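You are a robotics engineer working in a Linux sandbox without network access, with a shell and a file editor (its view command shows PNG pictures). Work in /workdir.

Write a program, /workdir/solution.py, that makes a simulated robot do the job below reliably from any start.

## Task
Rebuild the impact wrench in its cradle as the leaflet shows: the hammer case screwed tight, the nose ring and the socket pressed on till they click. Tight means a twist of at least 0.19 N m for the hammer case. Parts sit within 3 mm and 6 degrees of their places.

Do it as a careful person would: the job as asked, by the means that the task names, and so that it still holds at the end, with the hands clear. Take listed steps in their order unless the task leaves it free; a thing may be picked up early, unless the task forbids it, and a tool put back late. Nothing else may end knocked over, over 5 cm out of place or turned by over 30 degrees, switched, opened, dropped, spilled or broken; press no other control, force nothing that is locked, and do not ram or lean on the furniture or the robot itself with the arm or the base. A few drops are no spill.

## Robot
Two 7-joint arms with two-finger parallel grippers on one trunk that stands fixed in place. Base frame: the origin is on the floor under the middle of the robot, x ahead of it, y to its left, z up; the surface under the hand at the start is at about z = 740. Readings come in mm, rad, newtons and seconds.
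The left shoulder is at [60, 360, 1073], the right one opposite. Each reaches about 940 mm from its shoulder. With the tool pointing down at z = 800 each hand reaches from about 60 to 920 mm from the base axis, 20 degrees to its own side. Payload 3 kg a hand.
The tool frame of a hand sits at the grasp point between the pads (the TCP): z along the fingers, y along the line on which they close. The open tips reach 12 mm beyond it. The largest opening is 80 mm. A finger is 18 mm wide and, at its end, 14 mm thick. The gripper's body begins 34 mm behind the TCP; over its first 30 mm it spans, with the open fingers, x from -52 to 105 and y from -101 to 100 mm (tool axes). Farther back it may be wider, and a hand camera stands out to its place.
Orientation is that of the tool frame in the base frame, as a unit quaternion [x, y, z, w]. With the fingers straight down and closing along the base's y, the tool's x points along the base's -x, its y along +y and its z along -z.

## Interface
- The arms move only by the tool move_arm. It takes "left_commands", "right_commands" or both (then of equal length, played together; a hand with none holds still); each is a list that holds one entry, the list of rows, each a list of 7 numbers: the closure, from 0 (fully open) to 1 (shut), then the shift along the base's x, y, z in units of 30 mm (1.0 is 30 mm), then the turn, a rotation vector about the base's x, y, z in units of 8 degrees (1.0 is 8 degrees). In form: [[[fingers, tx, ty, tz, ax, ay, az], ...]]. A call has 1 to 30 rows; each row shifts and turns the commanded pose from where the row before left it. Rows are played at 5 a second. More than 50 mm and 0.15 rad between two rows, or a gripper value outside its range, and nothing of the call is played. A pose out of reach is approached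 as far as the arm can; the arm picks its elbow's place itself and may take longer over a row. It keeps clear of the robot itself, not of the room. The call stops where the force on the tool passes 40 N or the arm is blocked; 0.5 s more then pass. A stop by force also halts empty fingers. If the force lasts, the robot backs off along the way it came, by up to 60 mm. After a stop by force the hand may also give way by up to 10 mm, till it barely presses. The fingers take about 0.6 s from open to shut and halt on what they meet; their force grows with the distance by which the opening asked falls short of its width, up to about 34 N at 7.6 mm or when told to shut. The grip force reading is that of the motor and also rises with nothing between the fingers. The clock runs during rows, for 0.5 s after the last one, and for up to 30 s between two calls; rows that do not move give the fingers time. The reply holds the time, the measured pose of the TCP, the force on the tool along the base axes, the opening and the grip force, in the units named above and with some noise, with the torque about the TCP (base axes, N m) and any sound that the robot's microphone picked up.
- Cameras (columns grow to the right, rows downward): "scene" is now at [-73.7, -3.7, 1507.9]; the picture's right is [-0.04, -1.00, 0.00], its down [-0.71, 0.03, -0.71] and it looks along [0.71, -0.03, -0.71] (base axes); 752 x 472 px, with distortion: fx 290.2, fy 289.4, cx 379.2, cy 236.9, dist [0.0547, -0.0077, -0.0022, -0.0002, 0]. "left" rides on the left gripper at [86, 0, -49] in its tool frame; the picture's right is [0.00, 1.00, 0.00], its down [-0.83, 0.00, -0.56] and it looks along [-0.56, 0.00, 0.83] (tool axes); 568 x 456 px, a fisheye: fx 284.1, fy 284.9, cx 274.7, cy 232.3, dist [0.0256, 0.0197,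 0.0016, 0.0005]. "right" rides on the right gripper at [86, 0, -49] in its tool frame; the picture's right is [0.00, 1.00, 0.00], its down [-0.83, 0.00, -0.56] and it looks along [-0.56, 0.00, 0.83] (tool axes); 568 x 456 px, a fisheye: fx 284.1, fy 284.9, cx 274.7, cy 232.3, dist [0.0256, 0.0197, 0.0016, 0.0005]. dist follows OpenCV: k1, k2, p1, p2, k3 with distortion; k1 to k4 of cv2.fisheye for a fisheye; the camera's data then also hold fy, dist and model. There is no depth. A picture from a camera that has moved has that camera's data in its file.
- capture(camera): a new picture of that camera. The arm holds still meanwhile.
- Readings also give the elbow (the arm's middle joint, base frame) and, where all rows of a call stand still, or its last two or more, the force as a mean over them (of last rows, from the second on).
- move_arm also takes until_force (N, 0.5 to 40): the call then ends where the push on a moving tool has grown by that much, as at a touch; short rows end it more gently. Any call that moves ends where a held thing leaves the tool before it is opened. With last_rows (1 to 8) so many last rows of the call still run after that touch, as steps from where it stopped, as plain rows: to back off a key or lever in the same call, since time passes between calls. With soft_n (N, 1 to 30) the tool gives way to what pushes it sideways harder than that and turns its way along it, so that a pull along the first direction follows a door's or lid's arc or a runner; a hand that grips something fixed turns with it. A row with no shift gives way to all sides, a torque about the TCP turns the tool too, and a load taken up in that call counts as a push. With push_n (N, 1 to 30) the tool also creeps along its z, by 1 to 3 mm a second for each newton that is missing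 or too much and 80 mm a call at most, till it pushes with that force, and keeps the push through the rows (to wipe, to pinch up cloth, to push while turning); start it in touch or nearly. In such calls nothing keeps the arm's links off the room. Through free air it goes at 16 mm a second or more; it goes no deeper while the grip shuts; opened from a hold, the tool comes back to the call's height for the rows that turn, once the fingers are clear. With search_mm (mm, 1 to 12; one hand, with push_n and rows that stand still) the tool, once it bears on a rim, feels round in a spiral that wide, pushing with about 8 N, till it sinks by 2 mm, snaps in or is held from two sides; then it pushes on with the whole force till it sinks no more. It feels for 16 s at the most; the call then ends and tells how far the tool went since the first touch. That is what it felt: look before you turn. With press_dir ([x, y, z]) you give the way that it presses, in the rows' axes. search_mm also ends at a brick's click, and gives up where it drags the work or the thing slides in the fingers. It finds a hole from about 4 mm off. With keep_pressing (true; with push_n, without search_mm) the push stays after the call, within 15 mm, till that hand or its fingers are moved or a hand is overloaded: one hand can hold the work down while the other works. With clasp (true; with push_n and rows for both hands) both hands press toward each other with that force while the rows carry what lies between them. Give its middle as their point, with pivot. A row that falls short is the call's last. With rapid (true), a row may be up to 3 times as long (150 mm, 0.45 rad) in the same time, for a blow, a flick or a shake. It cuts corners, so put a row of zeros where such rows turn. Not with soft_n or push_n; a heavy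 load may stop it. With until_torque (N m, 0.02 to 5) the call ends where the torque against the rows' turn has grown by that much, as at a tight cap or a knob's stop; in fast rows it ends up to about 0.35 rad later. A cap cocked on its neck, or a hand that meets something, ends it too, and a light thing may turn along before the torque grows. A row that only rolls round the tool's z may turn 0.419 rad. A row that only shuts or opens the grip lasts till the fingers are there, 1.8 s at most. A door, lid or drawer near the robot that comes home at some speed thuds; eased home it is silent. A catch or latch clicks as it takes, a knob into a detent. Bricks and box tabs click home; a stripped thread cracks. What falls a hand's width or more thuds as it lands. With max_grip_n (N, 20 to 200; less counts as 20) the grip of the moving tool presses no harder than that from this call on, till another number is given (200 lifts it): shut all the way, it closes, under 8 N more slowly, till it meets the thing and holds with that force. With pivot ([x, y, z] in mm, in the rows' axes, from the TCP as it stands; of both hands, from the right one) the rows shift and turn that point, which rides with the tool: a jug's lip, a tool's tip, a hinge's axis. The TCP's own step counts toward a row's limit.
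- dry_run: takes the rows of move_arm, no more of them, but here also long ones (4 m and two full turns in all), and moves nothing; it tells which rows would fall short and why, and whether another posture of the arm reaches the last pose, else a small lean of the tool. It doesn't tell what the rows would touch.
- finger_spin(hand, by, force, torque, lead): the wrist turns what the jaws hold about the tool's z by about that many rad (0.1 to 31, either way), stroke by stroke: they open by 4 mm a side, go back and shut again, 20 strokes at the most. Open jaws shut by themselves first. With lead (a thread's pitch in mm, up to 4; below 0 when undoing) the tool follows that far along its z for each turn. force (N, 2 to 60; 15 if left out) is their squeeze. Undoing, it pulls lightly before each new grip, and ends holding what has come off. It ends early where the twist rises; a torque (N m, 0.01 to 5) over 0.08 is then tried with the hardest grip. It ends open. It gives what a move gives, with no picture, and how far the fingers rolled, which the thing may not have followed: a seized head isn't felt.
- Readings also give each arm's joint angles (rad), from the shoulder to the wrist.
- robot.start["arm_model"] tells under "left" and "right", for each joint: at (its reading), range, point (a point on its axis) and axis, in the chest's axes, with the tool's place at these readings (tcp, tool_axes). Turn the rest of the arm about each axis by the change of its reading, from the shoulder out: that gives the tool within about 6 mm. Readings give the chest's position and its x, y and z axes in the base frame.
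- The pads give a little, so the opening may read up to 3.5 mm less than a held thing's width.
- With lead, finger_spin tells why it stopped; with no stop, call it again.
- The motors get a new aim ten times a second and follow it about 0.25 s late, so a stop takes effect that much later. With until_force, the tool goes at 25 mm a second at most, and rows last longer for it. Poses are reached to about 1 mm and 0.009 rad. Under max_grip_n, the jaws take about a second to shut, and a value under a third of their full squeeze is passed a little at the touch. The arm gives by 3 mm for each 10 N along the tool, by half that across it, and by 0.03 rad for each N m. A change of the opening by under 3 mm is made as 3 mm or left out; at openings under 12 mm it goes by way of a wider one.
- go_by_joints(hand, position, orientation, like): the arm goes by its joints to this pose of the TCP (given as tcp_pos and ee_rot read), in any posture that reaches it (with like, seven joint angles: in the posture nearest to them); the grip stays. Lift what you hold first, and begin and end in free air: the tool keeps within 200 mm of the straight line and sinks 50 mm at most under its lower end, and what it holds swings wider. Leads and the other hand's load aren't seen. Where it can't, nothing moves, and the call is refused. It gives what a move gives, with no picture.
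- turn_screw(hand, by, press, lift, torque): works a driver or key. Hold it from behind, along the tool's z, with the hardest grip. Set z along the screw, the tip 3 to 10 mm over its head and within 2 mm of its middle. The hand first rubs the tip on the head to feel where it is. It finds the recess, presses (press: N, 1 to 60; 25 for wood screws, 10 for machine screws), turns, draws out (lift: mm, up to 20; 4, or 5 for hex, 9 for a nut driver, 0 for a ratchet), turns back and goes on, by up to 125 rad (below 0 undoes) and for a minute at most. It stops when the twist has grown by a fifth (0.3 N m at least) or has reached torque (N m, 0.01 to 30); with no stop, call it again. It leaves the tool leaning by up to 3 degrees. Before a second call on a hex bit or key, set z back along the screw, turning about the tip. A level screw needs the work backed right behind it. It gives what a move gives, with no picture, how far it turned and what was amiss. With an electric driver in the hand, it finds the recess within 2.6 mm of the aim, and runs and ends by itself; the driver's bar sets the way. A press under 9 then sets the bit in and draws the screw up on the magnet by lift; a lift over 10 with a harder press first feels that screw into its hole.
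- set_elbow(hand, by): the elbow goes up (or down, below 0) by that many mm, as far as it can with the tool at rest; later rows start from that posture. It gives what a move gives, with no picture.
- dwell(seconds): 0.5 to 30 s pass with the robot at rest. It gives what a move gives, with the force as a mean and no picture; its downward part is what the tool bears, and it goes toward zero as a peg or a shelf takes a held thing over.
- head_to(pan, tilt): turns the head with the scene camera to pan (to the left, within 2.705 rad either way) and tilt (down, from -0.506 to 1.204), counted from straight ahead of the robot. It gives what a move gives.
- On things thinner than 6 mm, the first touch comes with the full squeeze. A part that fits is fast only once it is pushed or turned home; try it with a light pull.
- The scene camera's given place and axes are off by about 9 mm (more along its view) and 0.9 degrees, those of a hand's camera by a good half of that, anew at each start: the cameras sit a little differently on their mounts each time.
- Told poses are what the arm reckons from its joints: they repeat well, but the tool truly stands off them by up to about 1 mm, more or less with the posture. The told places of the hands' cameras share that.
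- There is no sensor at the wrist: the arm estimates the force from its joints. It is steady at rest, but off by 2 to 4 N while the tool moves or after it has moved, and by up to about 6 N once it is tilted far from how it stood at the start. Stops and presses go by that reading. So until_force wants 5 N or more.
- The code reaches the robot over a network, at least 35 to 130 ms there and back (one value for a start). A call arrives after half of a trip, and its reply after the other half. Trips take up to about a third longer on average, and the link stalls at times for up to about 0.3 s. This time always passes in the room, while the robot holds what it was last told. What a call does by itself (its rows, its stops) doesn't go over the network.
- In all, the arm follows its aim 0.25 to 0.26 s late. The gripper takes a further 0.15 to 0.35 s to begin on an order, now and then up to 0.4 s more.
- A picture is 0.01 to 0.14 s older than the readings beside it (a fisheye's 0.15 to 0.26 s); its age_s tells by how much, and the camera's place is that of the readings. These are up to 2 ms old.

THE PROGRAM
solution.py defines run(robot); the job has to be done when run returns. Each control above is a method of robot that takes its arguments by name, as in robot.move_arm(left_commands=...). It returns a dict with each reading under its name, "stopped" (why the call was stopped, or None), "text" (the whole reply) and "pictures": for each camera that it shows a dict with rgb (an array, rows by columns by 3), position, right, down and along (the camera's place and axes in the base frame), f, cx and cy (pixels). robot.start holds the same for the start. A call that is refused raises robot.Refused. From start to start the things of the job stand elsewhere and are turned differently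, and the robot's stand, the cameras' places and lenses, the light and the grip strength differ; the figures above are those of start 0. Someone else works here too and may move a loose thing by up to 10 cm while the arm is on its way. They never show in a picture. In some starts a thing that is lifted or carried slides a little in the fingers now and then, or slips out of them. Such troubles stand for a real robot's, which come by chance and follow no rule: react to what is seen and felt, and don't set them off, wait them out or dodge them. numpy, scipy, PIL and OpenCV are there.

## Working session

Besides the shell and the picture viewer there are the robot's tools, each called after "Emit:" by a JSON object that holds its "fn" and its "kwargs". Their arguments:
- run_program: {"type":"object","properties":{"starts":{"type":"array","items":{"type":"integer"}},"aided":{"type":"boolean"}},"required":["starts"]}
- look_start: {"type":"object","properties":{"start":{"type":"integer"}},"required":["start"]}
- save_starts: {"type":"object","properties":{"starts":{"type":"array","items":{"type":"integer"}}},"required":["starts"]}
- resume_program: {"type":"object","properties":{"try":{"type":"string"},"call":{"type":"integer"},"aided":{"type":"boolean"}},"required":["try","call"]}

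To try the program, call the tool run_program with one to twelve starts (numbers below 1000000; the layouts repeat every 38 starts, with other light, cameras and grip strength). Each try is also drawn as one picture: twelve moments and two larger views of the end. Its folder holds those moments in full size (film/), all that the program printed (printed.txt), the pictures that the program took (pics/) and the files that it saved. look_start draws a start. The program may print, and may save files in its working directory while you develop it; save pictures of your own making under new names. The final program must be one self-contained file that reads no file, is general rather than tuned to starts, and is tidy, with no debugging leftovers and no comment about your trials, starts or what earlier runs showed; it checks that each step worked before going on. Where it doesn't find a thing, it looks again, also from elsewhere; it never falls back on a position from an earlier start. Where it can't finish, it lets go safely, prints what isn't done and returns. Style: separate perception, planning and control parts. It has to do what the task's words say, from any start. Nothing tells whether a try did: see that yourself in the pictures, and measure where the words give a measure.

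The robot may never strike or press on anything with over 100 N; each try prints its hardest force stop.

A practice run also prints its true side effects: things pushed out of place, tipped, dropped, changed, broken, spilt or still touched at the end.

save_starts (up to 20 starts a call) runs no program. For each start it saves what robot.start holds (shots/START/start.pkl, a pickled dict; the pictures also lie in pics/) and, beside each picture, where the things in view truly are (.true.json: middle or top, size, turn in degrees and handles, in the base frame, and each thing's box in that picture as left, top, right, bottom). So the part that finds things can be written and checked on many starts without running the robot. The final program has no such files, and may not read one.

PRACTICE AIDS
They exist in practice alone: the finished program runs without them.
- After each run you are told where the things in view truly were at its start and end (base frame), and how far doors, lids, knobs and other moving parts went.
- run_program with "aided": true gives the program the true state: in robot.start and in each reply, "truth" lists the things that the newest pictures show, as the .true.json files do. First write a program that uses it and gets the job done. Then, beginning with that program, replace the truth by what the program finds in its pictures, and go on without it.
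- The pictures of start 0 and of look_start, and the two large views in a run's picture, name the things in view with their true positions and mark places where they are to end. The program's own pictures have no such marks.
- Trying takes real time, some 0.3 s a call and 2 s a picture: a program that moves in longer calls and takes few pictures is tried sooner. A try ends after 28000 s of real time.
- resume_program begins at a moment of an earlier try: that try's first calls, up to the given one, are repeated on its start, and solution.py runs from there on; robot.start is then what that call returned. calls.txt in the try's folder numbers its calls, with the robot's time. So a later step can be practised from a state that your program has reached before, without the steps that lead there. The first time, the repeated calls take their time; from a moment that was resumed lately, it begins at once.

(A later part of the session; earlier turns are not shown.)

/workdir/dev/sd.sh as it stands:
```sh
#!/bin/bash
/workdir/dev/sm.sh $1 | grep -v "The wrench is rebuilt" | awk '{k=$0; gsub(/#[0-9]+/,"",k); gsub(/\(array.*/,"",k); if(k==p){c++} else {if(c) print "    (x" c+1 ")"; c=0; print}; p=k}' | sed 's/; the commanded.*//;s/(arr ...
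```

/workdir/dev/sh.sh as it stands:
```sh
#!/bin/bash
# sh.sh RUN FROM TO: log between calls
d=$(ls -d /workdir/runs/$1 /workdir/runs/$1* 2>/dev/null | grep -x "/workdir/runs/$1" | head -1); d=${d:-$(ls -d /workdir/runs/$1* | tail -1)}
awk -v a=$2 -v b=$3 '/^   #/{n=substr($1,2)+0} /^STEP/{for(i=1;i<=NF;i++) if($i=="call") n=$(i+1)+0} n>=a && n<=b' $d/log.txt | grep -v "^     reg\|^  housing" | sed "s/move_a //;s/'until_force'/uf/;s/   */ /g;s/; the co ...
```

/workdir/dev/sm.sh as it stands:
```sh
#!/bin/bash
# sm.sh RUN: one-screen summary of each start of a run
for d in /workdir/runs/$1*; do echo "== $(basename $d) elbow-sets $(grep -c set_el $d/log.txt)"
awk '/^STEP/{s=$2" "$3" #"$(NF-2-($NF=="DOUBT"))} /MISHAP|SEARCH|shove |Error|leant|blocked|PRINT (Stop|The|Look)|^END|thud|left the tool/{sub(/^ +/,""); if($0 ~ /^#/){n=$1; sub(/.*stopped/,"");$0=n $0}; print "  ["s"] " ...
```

```bash
cd /workdir; dev/sd.sh 046 | cut -c1-150 | grep -v "END" | grep -A9 "start92"; n=$(grep -m1 "STEP 10" runs/046_start92/log.txt | grep -o "call [0-9]*" | cut -c6-); dev/sh.sh 046_start92 $n $((n+25)) 190 | uniq -c | cut -c5- | head -50
```

```text
== 046_start92 elbow-sets 0
  [1 rotor #51] #60 in row 6 (left hand): the held thing left the tool
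  [1 rotor #51] MISHAP the fingers do not hold the rotor
  [1 rotor #61] SEARCH left ['rotor']
  [10 spring #255] MISHAP the robot refused a call (it found no way there; nothing moved)
    (x2)
  [10 spring #255] MISHAP the right hand did not get to where it was sent
  [10 spring #268] MISHAP the robot refused a call (it found no way there; nothing moved)
    (x2)
  [10 spring #268] MISHAP the right hand did not get to where it was sent
  1 STEP 10 spring call 255 t=586s cpu=116
  1  #256 r15 [565.6 -242.9 823.1] F[1.9 -0.4 0.2] w79.9 E-277,1337 q0.3,0.5 
  1  #258 r19 [565.7 -243.1 823.3] F[0.1 0.2 -0.5] w79.9 E-317,1339 q0.0,0.5 
  1  rec spring [570.26 -242.17 746.97] t28.5@-180 y-169.4 s0.60
  1  plan cost 3.4 grasp [562.62 -242.2 761.03] lean 29 yaw 0 home [666.28 -51.04 838.81] t0.0@0 y-135.0 fall 0.0
  1  swing [0.24 0.36 -0.01 2.33 0.01 0.45 -1.87] > [1.03 0.56 -0.58 2.26 2.39 0.04 -1.8 ]
  1  #260 r2 [565.7 -243.1 823.3] F[0. 0.2 -0.3] w41.1 E-317,1339 q0.0,0.5 
  1  #261 go_by_ r0 [585.5 -228.9 809.9] F[0.1 -1.3 -1.8] w41.1 E-261,1322 q1.2,0.2 
  1  #262 go_by_ r0 [539.8 -241.7 804.2] F[1.4 -1.2 -1.2] w41.1 E-181,1301 q2.3,0.1 
  1  #263 r5 [539.8 -241.6 804.3] F[1.7 -0.9 -0.6] w41.1 E-182,1301 q2.3,0.1 
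  1  reach_f spring [570.66 -242.44 746.97] t28.5@-180 y-169.4 s0.47
  1  #265 r15 {uf: 8} [564.3 -242.3 760.2] F[0.9 -0.5 -0.1] w41.1 E-157,1259 q2.3,0.1 
  1  #266 r4 [564.3 -242.2 760.2] F[0.8 -0.5 -0.1] w27.4 E-157,1259 q2.3,0.1 
  1  swing [1.03 0.74 -0.59 2.16 2.33 0.12 -1.67] > [0.53 0.55 -0.06 1.66 0.04 0.94 -0.16]
  1  #267 r4 [563.8 -242.1 890.5] F[1.2 -1.3 0.2] w27.4 E-300,1347 q2.0,-0.3 
  1  MISHAP the robot refused a call (it found no way there; nothing moved)
  1  swing [0.23 0.33 0.25 2.24 1.98 -0.32 -1.62] > [0.22 0.11 -0.09 2.17 0.01 0.86 -0.67]
  1  #268 r2 [563.8 -242. 890.3] F[1.2 -1.4 -0.3] w27.4 E-300,1347 q2.0,-0.3 
  1  MISHAP the robot refused a call (it found no way there; nothing moved)
  1  MISHAP the right hand did not get to where it was sent
  1 PRINT Trying again: the right hand did not get to where it was sent.
  1 STEP 10 spring call 268 t=603s cpu=119
  1  swing [0.23 0.33 0.26 2.24 1.98 -0.32 -1.62] > [0.37 0.6 -0.08 1.98 0.08 0.57 -0.62]
  1  #269 r2 [563.8 -242. 890.4] F[1.2 -1.4 -0.3] w27.4 E-300,1347 q2.0,-0.3 
  1  MISHAP the robot refused a call (it found no way there; nothing moved)
  1  swing [0.23 0.33 0.26 2.24 1.98 -0.32 -1.62] > [0.22 0.11 -0.09 2.17 0.01 0.86 -0.67]
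  1  #270 r2 [563.8 -242. 890.4] F[1.2 -1.5 -0.3] w27.4 E-300,1347 q2.0,-0.3 
  1  MISHAP the robot refused a call (it found no way there; nothing moved)
  1  MISHAP the right hand did not get to where it was sent
  1 PRINT Trying again: the right hand did not get to where it was sent.
  1 STEP 10 spring call 270 t=606s cpu=120
  1  swing [0.23 0.33 0.26 2.24 1.98 -0.32 -1.62] > [0.32 0.6 -0.03 1.98 0.03 0.57 -0.24]
  1  #271 r2 [563.8 -242. 890.4] F[1.1 -1.4 -0.3] w27.4 E-300,1347 q2.0,-0.3 
  1  MISHAP the robot refused a call (it found no way there; nothing moved)
  1  swing [0.23 0.33 0.26 2.24 1.98 -0.32 -1.62] > [0.22 0.11 -0.09 2.17 0.01 0.86 -0.67]
  1  #272 r2 [563.8 -242. 890.4] F[1.2 -1.5 -0.3] w27.4 E-300,1347 q2.0,-0.3 
  1  MISHAP the robot refused a call (it found no way there; nothing moved)
  1  MISHAP the right hand did not get to where it was sent
  1 PRINT Trying again: the right hand did not get to where it was sent.
  1 STEP 10 spring call 272 t=608s cpu=120
  1  swing [0.23 0.33 0.26 2.24 1.98 -0.32 -1.62] > [0.31 0.6 -0.03 1.98 0.03 0.56 -1.64]
  1  #273 r2 [563.8 -242. 890.4] F[1.1 -1.5 -0.4] w27.4 E-300,1347 q2.0,-0.3 
  1  MISHAP the robot refused a call (it found no way there; nothing moved)
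  1  swing [0.23 0.33 0.26 2.24 1.98 -0.32 -1.62] > [0.22 0.11 -0.09 2.17 0.01 0.86 -0.67]
  1  #274 r2 [563.8 -242. 890.4] F[1.1 -1.4 -0.3] w27.4 E-300,1347 q2.0,-0.3 
  1  MISHAP the robot refused a call (it found no way there; nothing moved)
  1  MISHAP the right hand did not get to where it was sent
  1 PRINT Trying again: the right hand did not get to where it was sent.
  1 STEP 10 spring call 274 t=610s cpu=120
  1  swing [0.23 0.33 0.26 2.24 1.98 -0.32 -1.62] > [0.35 0.6 -0.06 1.98 0.07 0.57 1.47]
```

```bash
cd /workdir && cp -r src src_bak10 && cat src/75_job.py
```

```text
# ======================================================================
# The job
# ======================================================================

CASE_PITCH, CASE_RISE, CASE_TORQUE = 1.5, 5.0, 0.3
PRESS_OPENINGS = {NOSE_RING: 37, SOCKET: 6}
NUDGES = [(0, 0, 0), (0, 0, 0), (0.9, 0, 0), (-0.9, 0, 0), (0, 0.9, 0), (0, -0.9, 0)]


class Job:
    """Takes the parts one after the other and builds them in."""

    def __init__(self, robot):
        readings = {key: value for key, value in robot.start.items() if key != "pictures"}
        self.arms = {side: Arm(robot, side, readings) for side in SIDES}
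        self.robot, self.bench = robot, None
        self.worker, self.attempts, self.searches, self.work_in_doubt = self.arms["left"], 0, 0, False

    @property
    def watcher(self):
        return self.other(self.worker)

    def other(self, arm):
        return next(other for other in self.arms.values() if other is not arm)

    # ---- getting about

    def relief(self, arm, more=(), but=None):
        return self.bench.relief(self.other(arm).hand + list(more), but)

    def go(self, arm, final, more=(), short=0.0):
        """Takes the tool over everything to a pose, or to that pose shifted by short, and brings it to rest."""
        relief, goal, arrived = self.relief(arm, more), final.shifted(short), False
        try:
            arrived = arm.travel(plan_route(arm, goal, final, relief))
        except Refusal:
            detour = open_air(arm, self.bench.housing)
            with suppress(Refusal):
                arrived = (arm.travel(plan_route(arm, detour, detour, relief) or straight_route(arm, detour, relief))
                           and arm.travel(plan_route(arm, goal, final, relief)))
        if not arrived:
            arm.check_load()
            self.bench.barred.append(final)
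            raise Mishap(f"the {arm.side} hand did not get to where it was sent")

    def park(self, arm, bearing=0.0, more=()):
        goal = station(arm, self.bench.housing, self.bench.relief(more), bearing)
        if np.linalg.norm(goal.p - arm.aim.p) > 5:
            arm.set_opening(80)
            self.go(arm, goal, more)

    def work_with(self, side, more=()):
        """Gives the work to one arm and takes the other out of its way."""
        self.worker = self.arms[side]
        self.park(self.watcher, more=more)
        return self.worker

    # ---- looking

    def close_views(self, thing):
        """Two pictures of a thing from close by."""
        arm, views = self.worker, []
        arm.set_opening(80)
        for tool in viewpoints(arm, thing, self.relief(arm, [thing.solid]), self.bench.screens(thing), self.attempts):
            self.go(arm, tool, [thing.solid])
            views.append(arm.look())
        return views

    def work_views(self, thing):
        """Close views of the work, lined up with it, where the thing may be on top."""
        views = self.close_views(thing)
        self.bench.follow_work(views, [thing.solid])
        for view in views:
            register(view, self.bench.work, [thing.solid])
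        return views

    def twin_views(self, thing):
        """A view of the work from each hand, the worker's first, and how far that one was off."""
        views = [self.worker.look(), self.watcher.look()]
        eye = views[0].eye
        for view in views:
            register(view, self.bench.work, self.worker.hand + [thing.solid])
        return views, views[0].eye - eye

    def search(self, side, aside):
        """Looks over one half of the bench anew, from places that lie aside of the survey's."""
        unseen = [(self.bench.next_part.shape, self.bench.homes(self.bench.next_part)[0].shifted(30 * UP))]
        arm, views = self.work_with(side, unseen), []
        arm.set_opening(80)
        for stop in SURVEY + CLOSE_SURVEY:
            tool = self.relief(arm, unseen).raised(survey_pose(side, self.bench.housing.p + aside, stop))
            with suppress(Mishap):
                self.go(arm, tool, unseen)
            views.append(arm.look())
        self.bench.review(side, views)

    def seek(self, part):
        """One more search for a part that is not known to lie anywhere, each time from elsewhere."""
        self.searches += 1
        if self.searches > 2 * len(ASIDES):
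            raise GiveUp(f"the {part.name} is not to be found")
        if self.searches == 2 and self.inspect_work(0.38):
            return
        arm = self.worker if self.searches == 1 else self.watcher
        self.search(arm.side, ASIDES[(self.searches - 1) // 2])

    def inspect_work(self, least_score):
        """Tells whether a lost or badly set part lies on the work; if not, checks that the work still stands."""
        part = self.bench.next_part
        expected = Thing(part, self.bench.homes(part)[0])
        self.work_with(self.worker.side, [expected.solid])
        views = self.work_views(Thing(part, expected.pose.shifted(10 * UP)))
        strays = [thing for thing in self.bench.loose if thing.part is part and self.bench.on_work(thing)]
        self.bench.loose = [thing for thing in self.bench.loose if thing not in strays]
        if part in self.bench.missing:
            seen = find_on_work(views, part, expected.pose, self.bench.screens(expected))
            if seen.score > least_score:
                self.bench.add(seen, expected.pose, part not in (CASE, NOSE_RING, SOCKET))
                return True
        self.bench.loose += strays
        self.bench.verify_stack(views)
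        return False

    def locate(self, thing):
        """Corrects a loose thing's pose by close views, or else forgets it. Tells whether it is there."""
        self.work_with(self.bench.side_of(thing.middle))
        views = self.close_views(thing)
        seen = recognise(views, thing, -7, 7, self.bench.screens(thing))
        if seen.score < max(0.36 - 0.03 * self.searches, 0.27):
            self.bench.loose.remove(thing)
            return False
        thing.pose, thing.score = (drive_end_first(views, seen) if thing.part is SOCKET else seen).pose, seen.score
        return True

    # ---- taking and putting down

    def reach_for(self, grasp):
        """Brings the open fingers round a thing, after a last look at it. Returns the thing as seen."""
        arm, thing = self.worker, Thing(grasp.thing.part, grasp.tool @ grasp.load.pose)
        arm.set_opening(grasp.opening)
        self.go(arm, grasp.tool, short=-HOVER * grasp.tool.axis)
        seen = refit([arm.look()], thing, self.bench.screens(grasp.thing), (2, 2, 0.03), (0.1, 0.1, 0.1))
        if seen.score < 0.25 or np.linalg.norm(seen.middle - thing.middle) > 2.5:
            raise Mishap(f"the {thing.part.name} has moved")
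        tool = grasp.tool.shifted(seen.middle - thing.middle)
        arm.move(*[tool.shifted(-way * tool.axis) for way in (7, 4, 2, 1, 0)], pace=5, still=2, until_force=8)
        contact = pad_contact(seen.part, seen.pose.inv() @ arm.pose.shifted(tool.axis))
        planned = pad_contact(seen.part, seen.pose.inv() @ tool)
        if np.linalg.norm(arm.pose.p - tool.p) > 5 or contact < min(0.8 * planned, 6):
            arm.back_off(HOVER)
            raise Mishap(f"the fingers met something on their way to the {thing.part.name}")
        return seen

    def pick(self, grasp):
        """Takes a loose thing; a grasp that fails is not tried twice."""
        arm = self.worker
        try:
            seen = self.reach_for(grasp)
            held = arm.pose.inv() @ seen.pose
            pinch = held.inv().p[2] * UP
            arm.grip(Thing(seen.part, held.shifted((0, -held(pinch)[1], 0)), width=grasp.load.width))
        except Mishap:
            self.bench.barred.append(grasp.tool)
            raise
        self.bench.loose.remove(grasp.thing)
        self.searches = 0

    def put_down(self, choices):
        """Sets the load on the bench, in the first of the listed places that the hand can reach."""
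        arm, load = self.worker, self.worker.load
        for homes in choices:
            setting = best_setting(arm, load, homes, self.relief(arm), 8)
            if setting:
                self.go(arm, setting.tool, short=20 * UP)
                arm.move(setting.tool.shifted((setting.fall - 1.5) * UP), pace=1.5, still=2, until_force=5)
                self.bench.loose.append(at_rest(load.part, setting.home))
                return arm.let_go(HOVER)
        raise GiveUp(f"there is no place to put the {load.part.name} down")

    def relocate(self, thing):
        """Moves a thing to a place from which it is easier to build in. Tells whether there was a way."""
        arm = self.worker
        places = self.bench.waiting_places(arm, thing, self.relief(arm))
        plan = relocation(arm, thing, places, self.bench.homes(thing.part), self.relief(arm, but=thing))
        if plan:
            self.pick(plan.grasp)
            self.put_down([[plan.setting.home]])
        return bool(plan)

    def shove(self, thing):
        """Pushes a thing toward free room. Tells whether there was a way."""
        arm = self.worker
        shove = best_shove(arm, thing, self.relief(arm, but=thing))
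        if shove:
            self.bench.barred.append(shove.tool)
            self.reach_for(shove)
            arm.move(arm.aim.shifted(shove.shift), pace=2, still=3, until_force=10)
            thing.pose = thing.pose.shifted(0.85 * (arm.pose.p - shove.tool.p) * (1, 1, 0))
            arm.move(arm.aim.shifted(-2 * unit(shove.shift)), still=2)
            arm.back_off(HOVER)
        return bool(shove)

    def shift_aside(self, thing):
        """Moves a thing that cannot be built in as it lies, or else a neighbour that is in the way."""
        for mover in [thing] + self.bench.neighbours(thing):
            if (mover is thing or self.locate(mover)) and (self.relocate(mover) or self.shove(mover)):
                return
        raise Mishap(f"the {thing.part.name} cannot be taken as it lies")

    # ---- setting in

    def measure_load(self):
        """Finds how the load sits in the fingers, against the housing. Tells whether it has slid."""
        arm = self.worker
        arm.check_load()
        part, held = arm.load.part, arm.load.pose
        views, arm.drift = self.twin_views(Thing(part, arm.pose @ held))
        seen = fit_held(views, part, held, self.bench.work + arm.hand)
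        if seen.score < 0.2:
            raise Mishap(f"the {part.name} is not seen in the fingers")
        arm.load = Thing(part, views[0].tool.inv() @ seen.pose)
        return np.linalg.norm(arm.load.pose(part.shape.skin) - held(part.shape.skin), axis=1).max() > 3.5

    def line_up(self, setting):
        """Brings the load over its place until it is seen to sit still. Returns the setting that then fits."""
        arm, part = self.worker, self.worker.load.part

        def best_of(homes):
            return best_setting(arm, arm.load, homes, self.relief(arm), part.fall + 1.5)

        in_place = setting is not None
        for _ in range(4):
            setting = setting or best_of(self.bench.homes(part))
            if setting is None:
                break
            if not in_place:
                self.go(arm, setting.tool, short=(self.bench.entry(part, setting.home) + 16) * UP)
            slid, in_place = self.measure_load(), False
            setting = best_of([setting.home])
            if setting and not slid:
                return setting
        raise Mishap(f"the {part.name} cannot be set in as it is held")

    def set_in(self):
        """Lowers the load until it is in its place and lets it go. Returns its home."""
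        arm, part, setting = self.worker, self.worker.load.part, None
        for nudge in NUDGES:
            setting = self.line_up(setting)
            tool = setting.tool.shifted(-arm.drift)
            above = tool.shifted((max(self.bench.entry(part, setting.home), setting.fall) + 4) * UP + nudge)
            arm.settle(above)
            arm.sink(arm.aim.p[2] - tool.p[2] - setting.fall + 1.5, 6)
            if part is SOCKET:
                arm.wiggle(setting.home.p, 8)
            arm.check_load()
            if arm.pose.p[2] - tool.p[2] < max(part.fall, setting.fall) + 1:
                arm.let_go(HOVER)
                return setting.home
            arm.move(above.shifted(2 * UP), pace=4, still=4)
        raise Mishap(f"the {part.name} does not go into its place")

    def look_at_part(self, part, home):
        """A part that was let go at its home, as the hands see it; from closer by if in doubt."""
        expected = Thing(part, home)
        views, _ = self.twin_views(expected)
        seen = fit_seated(views, part, home, self.bench.work + self.worker.hand)
        if seen.score < 0.36 or not is_home(seen, home):
            seen = find_on_work(self.work_views(expected), part, home, self.bench.screens(expected))
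        if seen.score < 0.3:
            raise Mishap(f"the {part.name} is not seen in its place")
        if part is PLANET:
            self.bench.follow_carrier(views, seen)
        return seen

    # ---- fastening

    def turn_case(self, home, angle):
        """Turns the case from above. Tells whether it has stopped at the full twist and stays so."""
        arm, opening, start = self.worker, CASE.waist[0] + 10, home.shifted(CASE_RISE * UP)
        tool = from_above(arm, start(CASE.holds[0] * UP), self.relief(arm), opening)
        arm.set_opening(opening)
        self.go(arm, tool, [(CASE.shape, start)], 35 * UP)
        arm.move(tool, pace=5, still=2, until_force=8)
        tight = False
        for _ in range(5 if angle > 0 else 1):
            tight = tight or arm.spin(angle, CASE_TORQUE, CASE_PITCH)
        arm.open_to(opening)
        arm.back_off(HOVER)
        return tight

    def screw_on(self, home):
        """Screws the case tight; if it jams askew, turns it back and starts anew."""
        for _ in range(3):
            tight, seen = self.turn_case(home, 20), self.look_at_part(CASE, home)
            if is_home(seen, home) == tight:
                return seen, tight
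            if tight:
                self.turn_case(home, -7)
        raise GiveUp("the hammer case does not screw on tight")

    def press_on(self, part, home):
        """Presses a part down with the fingertips. Tells whether it has clicked."""
        arm, opening, room = self.worker, PRESS_OPENINGS[part], part.fall + 6
        tool = from_above(arm, home((part.shape.height + FINGERTIP) * UP), self.relief(arm), opening)
        arm.set_opening(opening)
        for depth in (14, 22, 26):
            if not arm.heard_click:
                self.go(arm, tool, [(part.shape, home.shifted(part.fall * UP))], room * UP)
                arm.sink(room + depth, 33)
                arm.move(tool.shifted(HOVER * UP), pace=10, still=4)
        return arm.heard_click

    def find_square_drive(self):
        """Measures how the anvil's square drive stands, now that the case is on."""
        anvil, ring = self.bench.latest(ANVIL.name), self.bench.latest(NOSE_RING.name)
        self.work_with(self.worker.side)
        views = self.work_views(Thing(NOSE_RING, ring.pose.shifted(10 * UP)))
        seen = fit_square(views, anvil, [thing.solid for thing in self.bench.stack[-2:]])
        if seen.score > 0.25:
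            anvil.pose = seen.pose

    def find_square_hole(self):
        """Shows the held socket's underside to the other hand, to learn how its square hole is turned."""
        arm, watcher = self.worker, self.watcher
        holding, watching = showing(arm, arm.load.pose, self.bench.housing, self.relief(arm))
        aside = watching.shifted(60 * watcher.outward)
        self.go(arm, holding)
        watcher.move(aside, watching, still=4)
        views = [arm.look(), watcher.look(), watcher.look()]
        watcher.move(aside)
        self.park(watcher)
        arm.check_load()
        seen = fit_held(views[:2], SOCKET, arm.load.pose, arm.hand[:1])
        angle, clear = square_turn(views[1:], seen)
        arm.load = Thing(SOCKET, views[0].tool.inv() @ seen.pose @ Pose(turn(UP, angle)))
        if clear < 0.15:
            raise Mishap("the socket's square hole is not seen")

    # ---- the whole

    def build_in(self, thing):
        """One attempt to bring a loose thing into its place."""
        part = thing.part
        if part is SOCKET:
            self.find_square_drive()
        if not self.locate(thing):
            return
        arm, relief = self.worker, self.relief(self.worker, but=thing)
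        plan = best_plan(arm, grasps(arm, thing, relief), self.bench.homes(part), relief, part.fall)
        if plan is None:
            return self.shift_aside(thing)
        self.park(self.watcher, watching_bearing(self.watcher, plan))
        self.pick(plan.grasp)
        if part is SOCKET:
            self.find_square_hole()
        home = self.set_in()
        if part is CASE:
            seen, fast = self.screw_on(home)
        else:
            fast = part not in PRESS_OPENINGS or self.press_on(part, home)
            seen = self.look_at_part(part, home)
        if not self.bench.add(seen, home, fast):
            raise Mishap(f"the {part.name} does not sit right")

    def free_hand(self):
        arm = self.worker
        if arm.load:
            thing = Thing(arm.load.part, Pose(tool_axes()) @ arm.load.pose)
            self.put_down(self.bench.waiting_places(arm, thing, self.relief(arm)))

    def advance(self):
        """Does the next thing that is due: tidying after a mishap, a search or an attempt."""
        self.free_hand()
        part = self.bench.next_part
        thing = max((thing for thing in self.bench.loose if thing.part is part), key=self.bench.on_work, default=None)
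        if self.work_in_doubt:
            self.work_in_doubt = False
            self.inspect_work(0.42)
        elif thing and self.attempts % 6 == 5:
            self.search(self.bench.side_of(thing.middle), ASIDES[self.attempts // 6 % len(ASIDES)])
        elif thing:
            self.build_in(thing)
        else:
            self.seek(part)

    def finish(self):
        """Works until all parts are built in."""
        self.bench = survey(list(self.arms.values()), self.robot.start["pictures"])
        most = 0
        while len(self.bench.stack) < len(STEPS):
            try:
                self.advance()
            except (Mishap, ValueError) as mishap:
                print(f"Trying again: {mishap}.")
                self.work_in_doubt |= np.linalg.norm((self.worker.pose.p - self.bench.housing.p)[:2]) < 70
            self.attempts += 1
            if len(self.bench.stack) > most:
                most, self.attempts, self.searches = len(self.bench.stack), 0, 0
                self.bench.barred.clear()
            elif self.attempts > 28:
                raise GiveUp(f"the {self.bench.next_part.name} could not be built in")

    def clear_hands(self):
        """Puts down what is held and takes both hands away from the work."""
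        if self.bench is None:
            return
        with suppress(Mishap, GiveUp):
            self.free_hand()
        with suppress(Mishap):
            if self.worker.load:
                self.worker.sink(self.worker.pose.p[2] - TABLE, 5)
                self.worker.let_go(HOVER)
        for arm in (self.watcher, self.worker):
            with suppress(Mishap):
                self.park(arm)


def run(robot):
    job = Job(robot)
    try:
        job.finish()
        print("The wrench is rebuilt.")
    except GiveUp as reason:
        undone = STEPS[len(job.bench.stack):] if job.bench else STEPS
        print(f"Stopping: {reason}. Not built in: {', '.join(part.name for part in undone)}.")
    job.clear_hands()
```

```bash
cd /workdir && cat src/50_space.py src/60_control.py
```

```text
# ======================================================================
# Planning: free room and the arms' postures
# ======================================================================

HOVER = 50.0


def tool_axes(yaw=0.0, lean=0.0):
    """The tool pointing down, then leaning its tip away from the camera's side, then turned."""
    return turn(UP, yaw) @ turn((0, 1, 0), -lean) @ np.diag([-1.0, 1.0, -1.0])


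def camera_at(point, yaw=0.0, lean=0.0):
    """The tool's pose that puts its camera at a point."""
    R = tool_axes(yaw, lean)
    return Pose(R, point - R @ NOMINAL_MOUNT.p)


def lean_of(tool):
    return angle_between(tool.axis, -UP)


class Relief:
    """What is in an arm's way: the heights of all things on a grid of 1 mm, the wall, and poses that have failed."""

    CORNER, SIZE = np.array([200, -900]), np.array([1000, 1800])

    def __init__(self, solids, wall_y, base=None, barred=()):
        self.wall_y, self.barred = wall_y, barred
        self.top = np.full(self.SIZE, TABLE, np.float32) if base is None else base.top.copy()
        for shape, pose in solids:
            points = pose(shape.fine_skin)
            np.maximum.at(self.top, self._cells(points), points[:, 2].astype(np.float32))
        self._widened = {}

    def _cells(self, points):
        return tuple(np.clip(np.rint(points[:, :2] - self.CORNER).astype(int), 0, self.SIZE - 1).T)

    def heights(self, points, margin):
        """The top of whatever is within margin (sideways) of each point."""
        if margin not in self._widened:
            self._widened[margin] = cv2.dilate(self.top, disc(margin))
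        return self._widened[margin][self._cells(points)]

    def gap(self, points, margin):
        """How far the points may sink before one is within margin of something."""
        return float(np.min(points[:, 2] - self.heights(points, margin)))

    def hand_gap(self, tool, opening, margin=2):
        """How far the hand may sink; the body keeps more distance than the fingers."""
        return min(self.gap(tool(fingers(opening).skin), margin), self.gap(tool(PALM.coarse_skin), margin + 5) - 3)

    def bars(self, tool):
        """Whether a pose is like one that has failed, at or a little before that one."""
        return any(np.trace(tool.R.T @ other.R) > 2.88 and np.linalg.norm((tool.p - other.p)[:2])
                   < 15 + 50 * np.linalg.norm(tool.axis[:2]) for other in self.barred)

    def raised(self, tool, clearance=14):
        """The pose, lifted until the open hand is well clear."""
        return tool.shifted(max(0.0, clearance - self.hand_gap(tool, 80, 14)) * UP)


class Linkage:
    """An arm's joints, after the robot's own model of them. A posture is a row of seven angles."""

    # The underside of a ball that is as thick as the links.
    BELLY = 55 * np.array([-UP] + [share * level(a) - drop * UP for share, drop in ((0.8, 0.6), (1, 0))
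                                   for a in range(0, 360, 45)])

    def __init__(self, side, model, chest):
        self.side, self.outward = side, np.array([0.0, SIDES[side], 0.0])
        self.rest, self.limits, self.axes = (np.array(model[key]) for key in ("at", "range", "axis"))
        self.points = np.add(model["point"], chest)
        self.rest_tool = Pose(np.array(model["tool_axes"]).T, np.add(model["tcp"], chest))
        self.shoulder = self.points[0]

    def wrist_turn(self, tool):
        """The tool's yaw, counted on from the middle of the wrist's range, and how far it is from there."""
        middle = heading(tool.p - 150 * tool.axis - self.shoulder) - 45 * SIDES[self.side]
        yaw = heading(-(swing(tool.axis, -UP) @ tool.R)[:, 0])
        return middle + wrap(yaw - middle), abs(wrap(yaw - middle))

    def may_reach(self, tool):
        """A quick guess whether the arm is long enough and the wrist turns far enough."""
        wrist = tool.p - 207 * tool.axis - self.shoulder
        along = wrist @ tool.axis
        stretch = np.hypot(along, np.linalg.norm(wrist - along * tool.axis) - 88)
        return 260 < stretch < 717 and self.wrist_turn(tool)[1] < 160

    def frames(self, postures):
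        """For each posture: the tool's axes and place, and a point and the direction of each joint's axis."""
        R, shift, points, axes = np.tile(np.eye(3), (len(postures), 1, 1)), 0, [], []
        for point, axis, angles in zip(self.points, self.axes, (postures - self.rest).T):
            points.append(R @ point + shift)
            axes.append(R @ axis)
            R = R @ Rotation.from_rotvec(np.outer(angles, axis)).as_matrix()
            shift = points[-1] - R @ point
        return R @ self.rest_tool.R, R @ self.rest_tool.p + shift, np.array(points), np.array(axes)

    def solve(self, postures, tool, rounds=4, roll=1.0):
        """The postures, brought to a pose by the least turning, as the arm does it; and which of them got there."""
        ease = np.r_[np.ones(6), roll]
        for _ in range(rounds):
            R, p, points, axes = self.frames(postures)
            miss = np.c_[(tool.p - p) / 300, Rotation.from_matrix(tool.R @ R.transpose(0, 2, 1)).as_rotvec()]
            rates = np.dstack([np.cross(axes, p - points) / 300, axes]).transpose(1, 0, 2) * ease[:, None]
            damped = rates.transpose(0, 2, 1) @ rates + 1e-3 * np.eye(6)
            step = (rates @ np.linalg.solve(damped, miss[..., None]))[..., 0]
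            postures = postures + ease * step / np.maximum(1, np.linalg.norm(step, axis=1) / 0.5)[:, None]
        return postures, np.linalg.norm(miss, axis=1) < 0.01

    def follow(self, posture, path):
        """The postures that the arm takes by itself along a path of poses."""
        postures = [posture[None]]
        for pose in path:
            postures.append(self.solve(postures[-1], pose)[0])
        return np.vstack(postures[1:])

    def strain(self, postures, relief):
        """How awkward each posture is; infinite at a joint's end, or with a link too near a thing or the wall."""
        R, p, points, axes = self.frames(postures)
        elbow, wrist = points[3], points[4]
        forearm = ((0, 0), (0, 75), (95, 0), (95, 75), (190, 35), (290, 0))
        middles = np.array([p - 207 * R[..., 2], elbow + 55 * axes[3], elbow - 55 * axes[3]]
                           + [wrist + SIDES[self.side] * (back * axes[4] - bulge * axes[5]) for back, bulge in forearm])
        links = (middles[:, :, None] + self.BELLY).transpose(1, 0, 2, 3).reshape(len(p), -1, 3)
        gap = (links[..., 2] - relief.heights(links.reshape(-1, 3), 16).reshape(len(p), -1)).min(1)
        to_wall = np.minimum(links[..., 1].min(1), p[:, 1] + (R[:, 1] @ PALM.coarse_skin.T).min(1)) - relief.wall_y
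        room = np.minimum(postures - self.limits[:, 0], self.limits[:, 1] - postures)
        straightness = np.maximum(1.15 - postures[:, 3], 0)
        elbow_up = elbow[:, 2] > self.shoulder[2] - 220 * straightness
        usable = (gap > 12) & (to_wall > 10) & (room.min(1) > 0.12) & (straightness < 0.63) & elbow_up
        cost = (4 * np.maximum(0.45 - room, 0).sum(1) + 2.5 * axes[3][:, 2] ** 2 + (postures[:, 4] / 3) ** 2
                + np.maximum(50 - to_wall, 0) / 15 + 10 * np.maximum(straightness - 0.3, 0))
        return np.where(usable, cost, np.inf)

    def best_posture(self, tool, relief, near=None):
        """The least awkward posture for a pose and for drawing back from it, rather one close to near; its strain."""
        azimuth = np.radians(heading(tool.p - 150 * tool.axis - self.shoulder)) * self.axes[0, 2]
        wrists = ((0, 0.9), (0, -0.2), (1.2, 0.8), (-1.2, 0.8), (2.2, 0.5), (-2.2, 0.5))
        seeds = np.array([(azimuth - 0.55 * swivel, 0.7, swivel, 1.7, *wrist, -0.8)
                          for swivel, wrist in product((0, 0.6, -0.6, 1.2, -1.2), wrists)])
        postures, met = self.solve(seeds, tool, 12, roll=10)
        middle = self.limits.mean(1)
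        postures = middle + np.radians(wrap(np.degrees(postures - middle)))
        drawn_back = self.solve(postures, tool.shifted(-HOVER * tool.axis), 3)[0]
        strain = np.where(met, self.strain(np.r_[postures, drawn_back], relief).reshape(2, -1).max(0), np.inf)
        best = np.argmin(strain + (0 if near is None else 0.1 * np.linalg.norm(postures - near, axis=1)))
        return postures[best], strain[best]


@dataclass
class Route:
    """Poses to go through in straight lines; after the first, a swing by the joints through (pose, posture) stops."""
    path: list
    stops: list = ()


def straight_route(arm, goal, relief):
    """A route in straight lines on which the hand and its load pass over everything."""
    start, riders = arm.aim, arm.riders
    first, last = (arm.wrist_turn(tool)[0] for tool in (start, goal))
    count = 1 + int(max(np.linalg.norm((goal.p - start.p)[:2]) / 24, abs(last - first) / 7.5,
                        angle_between(start.axis, goal.axis) / 6))
    poses = []
    for share in np.linspace(0, 1, count + 1):
        lean = swing(-UP, unit(start.axis + share * (goal.axis - start.axis)))
        poses.append(Pose(lean @ tool_axes(first + share * (last - first)), start.p + share * (goal.p - start.p)))
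    heights = np.array([pose.p[2] + max(0.0, arm.clearance - relief.gap(pose(riders), 16)) for pose in poses])
    heights = np.minimum(np.maximum.accumulate(heights), np.maximum.accumulate(heights[::-1])[::-1])
    return Route([Pose(pose.R, (*pose.p[:2], z)) for pose, z in zip(poses, heights)] + [goal])


def joint_route(arm, goal, posture, relief):
    """The lowest route that rises, swings into the posture by the joints and sinks; or None."""
    riders = arm.riders
    for rises in sorted(product((0, 25, 55, 90, 130, 180), repeat=2), key=sum):
        tops = [end.shifted(rise * UP) for end, rise in zip((arm.aim, goal), rises)]
        first, last = (arm.follow(angles, [top] * 2)[-1] for angles, top in zip((arm.posture, posture), tops))
        between = np.linspace(first, last, 1 + 18 * (1 + int(np.abs(last - first).max() / 1.2)))
        R, p, _, _ = arm.frames(between)
        points = (riders @ R.transpose(0, 2, 1) + p[:, None]).reshape(-1, 3)
        if relief.gap(points, 16) > arm.clearance + 6 and stays_usable(arm.strain(between, relief)):
            stops = [(Pose(R[k], p[k]), between[k]) for k in range(18, len(between) - 1, 18)]
            return Route([tops[0], goal], stops + [(tops[1], last)])
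    return None


def stays_usable(strains):
    """Whether a row of postures, which may begin with unusable ones, soon is usable and stays so."""
    usable = np.isfinite(strains)
    return usable[min(usable.argmax(), len(usable) // 3):].all()


def plan_route(arm, goal, final, relief):
    """A route to goal that leaves the arm in a good posture for going on to final; None if there is none."""
    posture, least = arm.best_posture(final, relief, arm.posture)
    straight = straight_route(arm, goal, relief)
    strains = arm.strain(arm.follow(arm.posture, straight.path + [final]), relief)
    straight = straight if stays_usable(strains) else None
    if straight and strains[-1] < least + 0.6 or np.isinf(least):
        return straight
    return joint_route(arm, goal, posture, relief) or straight
# ======================================================================
# Control
# ======================================================================

class Mishap(Exception):
    """Something did not go as planned, but the step may be tried anew."""


class Refusal(Mishap):
    """A move could not even be begun."""


class GiveUp(Exception):
    """The job cannot be finished."""


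class Arm(Linkage):
    """One arm with its gripper and camera. Poses are in the bench's frame, offset from the arm's own."""

    def __init__(self, robot, side, readings):
        super().__init__(side, readings["arm_model"][side], readings["chest position"])
        self.robot, self.readings = robot, readings
        self.mount, self.table_tone = NOMINAL_MOUNT, np.zeros(3)
        self.offset, self.bias, self.told_shift = np.zeros((3, 3))
        self.asked_opening, self.load, self.drift, self.heard_click = 80.0, None, np.zeros(3), False
        self.aim = self.pose

    def read(self, name):
        return self.readings[f"{self.side}_{name}"]

    @property
    def pose(self):
        turned = Rotation.from_quat(self.read("ee_rot")).as_matrix()
        return Pose(turned, self.read("tcp_pos") + self.bias + self.offset)

    @property
    def posture(self):
        return np.array(self.read("joint angles"))

    @property
    def opening(self):
        return float(self.read("gripper_width"))

    @property
    def hand(self):
        """The gripper as solids."""
        return [(fingers(round(self.opening)), self.pose), (PALM, self.pose)]

    @property
    def riders(self):
        """Points all over the hand and its load, in the tool's frame."""
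        load = self.load
        front = load.pose(load.part.shape.coarse_skin) if load else fingers(round(self.asked_opening)).skin
        return np.vstack([PALM.coarse_skin, fingers(round(self.opening)).skin, front])

    @property
    def clearance(self):
        return 18 if self.load else 12

    def shift_frame(self, by, views):
        self.offset, self.aim = self.offset + by, self.aim.shifted(by)
        for view in views:
            view.shift(by)

    def align_readings(self, views):
        """Makes the readings of the tool and the told places of its camera agree."""
        told_shift, bias = reading_errors(views)
        for view in views:
            view.shift(view.tool.R @ (self.told_shift - told_shift))
        self.aim, self.bias, self.told_shift = self.aim.shifted(bias - self.bias), bias, told_shift

    def call(self, control, **arguments):
        try:
            return getattr(self.robot, control)(**arguments)
        except self.robot.Refused as refusal:
            raise Refusal(f"the robot refused a call ({refusal})") from refusal

    def rows(self, path, pace=45.0, still=0):
        """The rows that lead from the present aim through these poses, pace mm a row at most."""
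        rows, start, closure = [], self.aim, 1 - self.asked_opening / 80
        for goal in path:
            shift, spin = goal.p - start.p, Rotation.from_matrix(goal.R @ start.R.T).as_rotvec()
            n = int(np.ceil(max(np.linalg.norm(shift) / pace, np.linalg.norm(spin) / min(0.14, pace / 100), 1e-6)))
            rows += [[closure, *(shift / 30 / n), *(spin / np.radians(8) / n)]] * n
            start = goal
        return [[float(x) for x in row] for row in rows + [[closure, 0, 0, 0, 0, 0, 0]] * still]

    def note(self, reply, aim=None):
        """Takes in a reply and tells whether the tool got to the aim, which is kept close to the reading."""
        self.readings.update({key: value for key, value in reply.items() if key != "pictures"})
        self.heard_click |= any(sound in str(reply.get("heard")) for sound in ("snap", "click"))
        self.aim = pose = self.pose
        if aim is None or reply["stopped"]:
            return False
        short, askew = aim.p - pose.p, Rotation.from_matrix(aim.R @ pose.R.T).magnitude()
        self.aim = Pose(aim.R if askew < 0.007 else pose.R, pose.p + np.clip(short, -0.6, 0.6))
        return np.linalg.norm(short) < 6 and askew < 0.04

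    def move(self, *path, pace=45.0, still=0, **options):
        """Goes through the poses. True if the tool arrived without a stop."""
        rows = self.rows(path, pace, still)
        for first in range(0, len(rows), 30):
            reply = self.call("move_arm", **{f"{self.side}_commands": [rows[first:first + 30]]}, **options)
            if reply["stopped"]:
                break
        return self.note(reply, path[-1] if path else self.aim)

    def travel(self, route):
        """Follows a route and comes to rest. True if the tool arrived."""
        if route is None:
            raise Refusal("there is no way")
        if not route.stops:
            return self.move(*route.path, still=4)
        top, goal = route.path
        swung = self.move(top, still=1) and all(self.swing_to(*stop) for stop in route.stops)
        return swung and self.move(goal, still=4)

    def swing_to(self, goal, posture):
        reply = self.call("go_by_joints", hand=self.side, position=(goal.p - self.bias - self.offset).tolist(),
                          orientation=Rotation.from_matrix(goal.R).as_quat().tolist(), like=posture.tolist())
        return self.note(reply, goal)

    def settle(self, goal, pace=6.0):
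        """Goes to a pose close by as exactly as the arm can."""
        for leeway in (0.65, 0.8, np.inf):
            arrived = self.move(goal, pace=pace, still=3)
            if not arrived or np.abs(goal.p - self.pose.p)[:2].max() < leeway:
                return arrived
            self.aim = Pose(self.aim.R, self.pose.p)

    def sink(self, depth, force):
        """Goes slowly straight down, until the push has grown by the force."""
        self.move(self.aim.shifted(-depth * UP), pace=1.3, still=2, until_force=force)

    def wiggle(self, middle, force):
        """Presses down while it turns to and fro, and circles a little, about the upright through a point."""
        path = [self.aim.turned(turn(UP, angle), middle).shifted(0.7 * level(bearing))
                for angle, bearing in ((4, 0), (8, 90), (0, 180), (-8, 270), (-4, 0))]
        self.move(*path, self.aim, pace=2.5, still=2, push_n=force, press_dir=(-UP).tolist())

    def back_off(self, way):
        self.move(self.aim.shifted(-way * self.aim.axis), pace=10, still=4)

    def set_opening(self, width):
        """Sets the opening that the next rows ask for."""
        self.asked_opening = float(np.clip(width, 0, 80))

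    def open_to(self, width):
        self.set_opening(width)
        self.move(still=4)

    def grip(self, load):
        """Shuts the fingers on a thing, whose pose is given in the tool's frame."""
        self.load, self.heard_click = load, False
        self.set_opening(load.width - load.part.squeeze)
        if not self.move(still=4):
            self.move(self.aim.shifted(0.8 * UP), still=4)
        self.check_load()

    def check_load(self):
        if self.load and not -5 < self.opening - self.load.width < 2:
            name, self.load = self.load.part.name, None
            self.open_to(min(self.opening + 10, 80))
            raise Mishap(f"the fingers do not hold the {name}")

    def let_go(self, way):
        self.open_to(self.load.width + 6)
        self.load = None
        self.back_off(way)

    def spin(self, angle, torque, pitch):
        """Screws what stands between the fingers. True if it bears the torque and hardly turns any more."""
        reply = self.call("finger_spin", hand=self.side, by=angle, force=15, torque=torque if angle > 0 else 2 * torque,
                          lead=float(np.copysign(pitch, angle)))
        self.note(reply)
        self.set_opening(self.opening)
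        return "rose to the torque" in str(reply["stopped"]) and abs(reply["fingers rolled"]) < 1

    def look(self):
        view = View(self.call("capture", camera=self.side)["pictures"][self.side], self.opening, self.mount)
        view.table_tone, view.misfit = self.table_tone, view.tool.p - self.read("tcp_pos")
        view.shift(self.offset - view.tool.R @ self.told_shift)
        return view


def move_together(arms, goals, still=0):
    """Moves the arms at once."""
    count = max(len(arm.rows([goal])) for arm, goal in zip(arms, goals)) + still
    rows = [arm.rows([goal], still=count - len(arm.rows([goal]))) for arm, goal in zip(arms, goals)]
    for first in range(0, count, 30):
        reply = arms[0].call("move_arm", **{f"{arm.side}_commands": [own[first:first + 30]]
                                            for arm, own in zip(arms, rows)})
        if reply["stopped"]:
            break
    for arm, goal in zip(arms, goals):
        arm.note(reply, goal)
```

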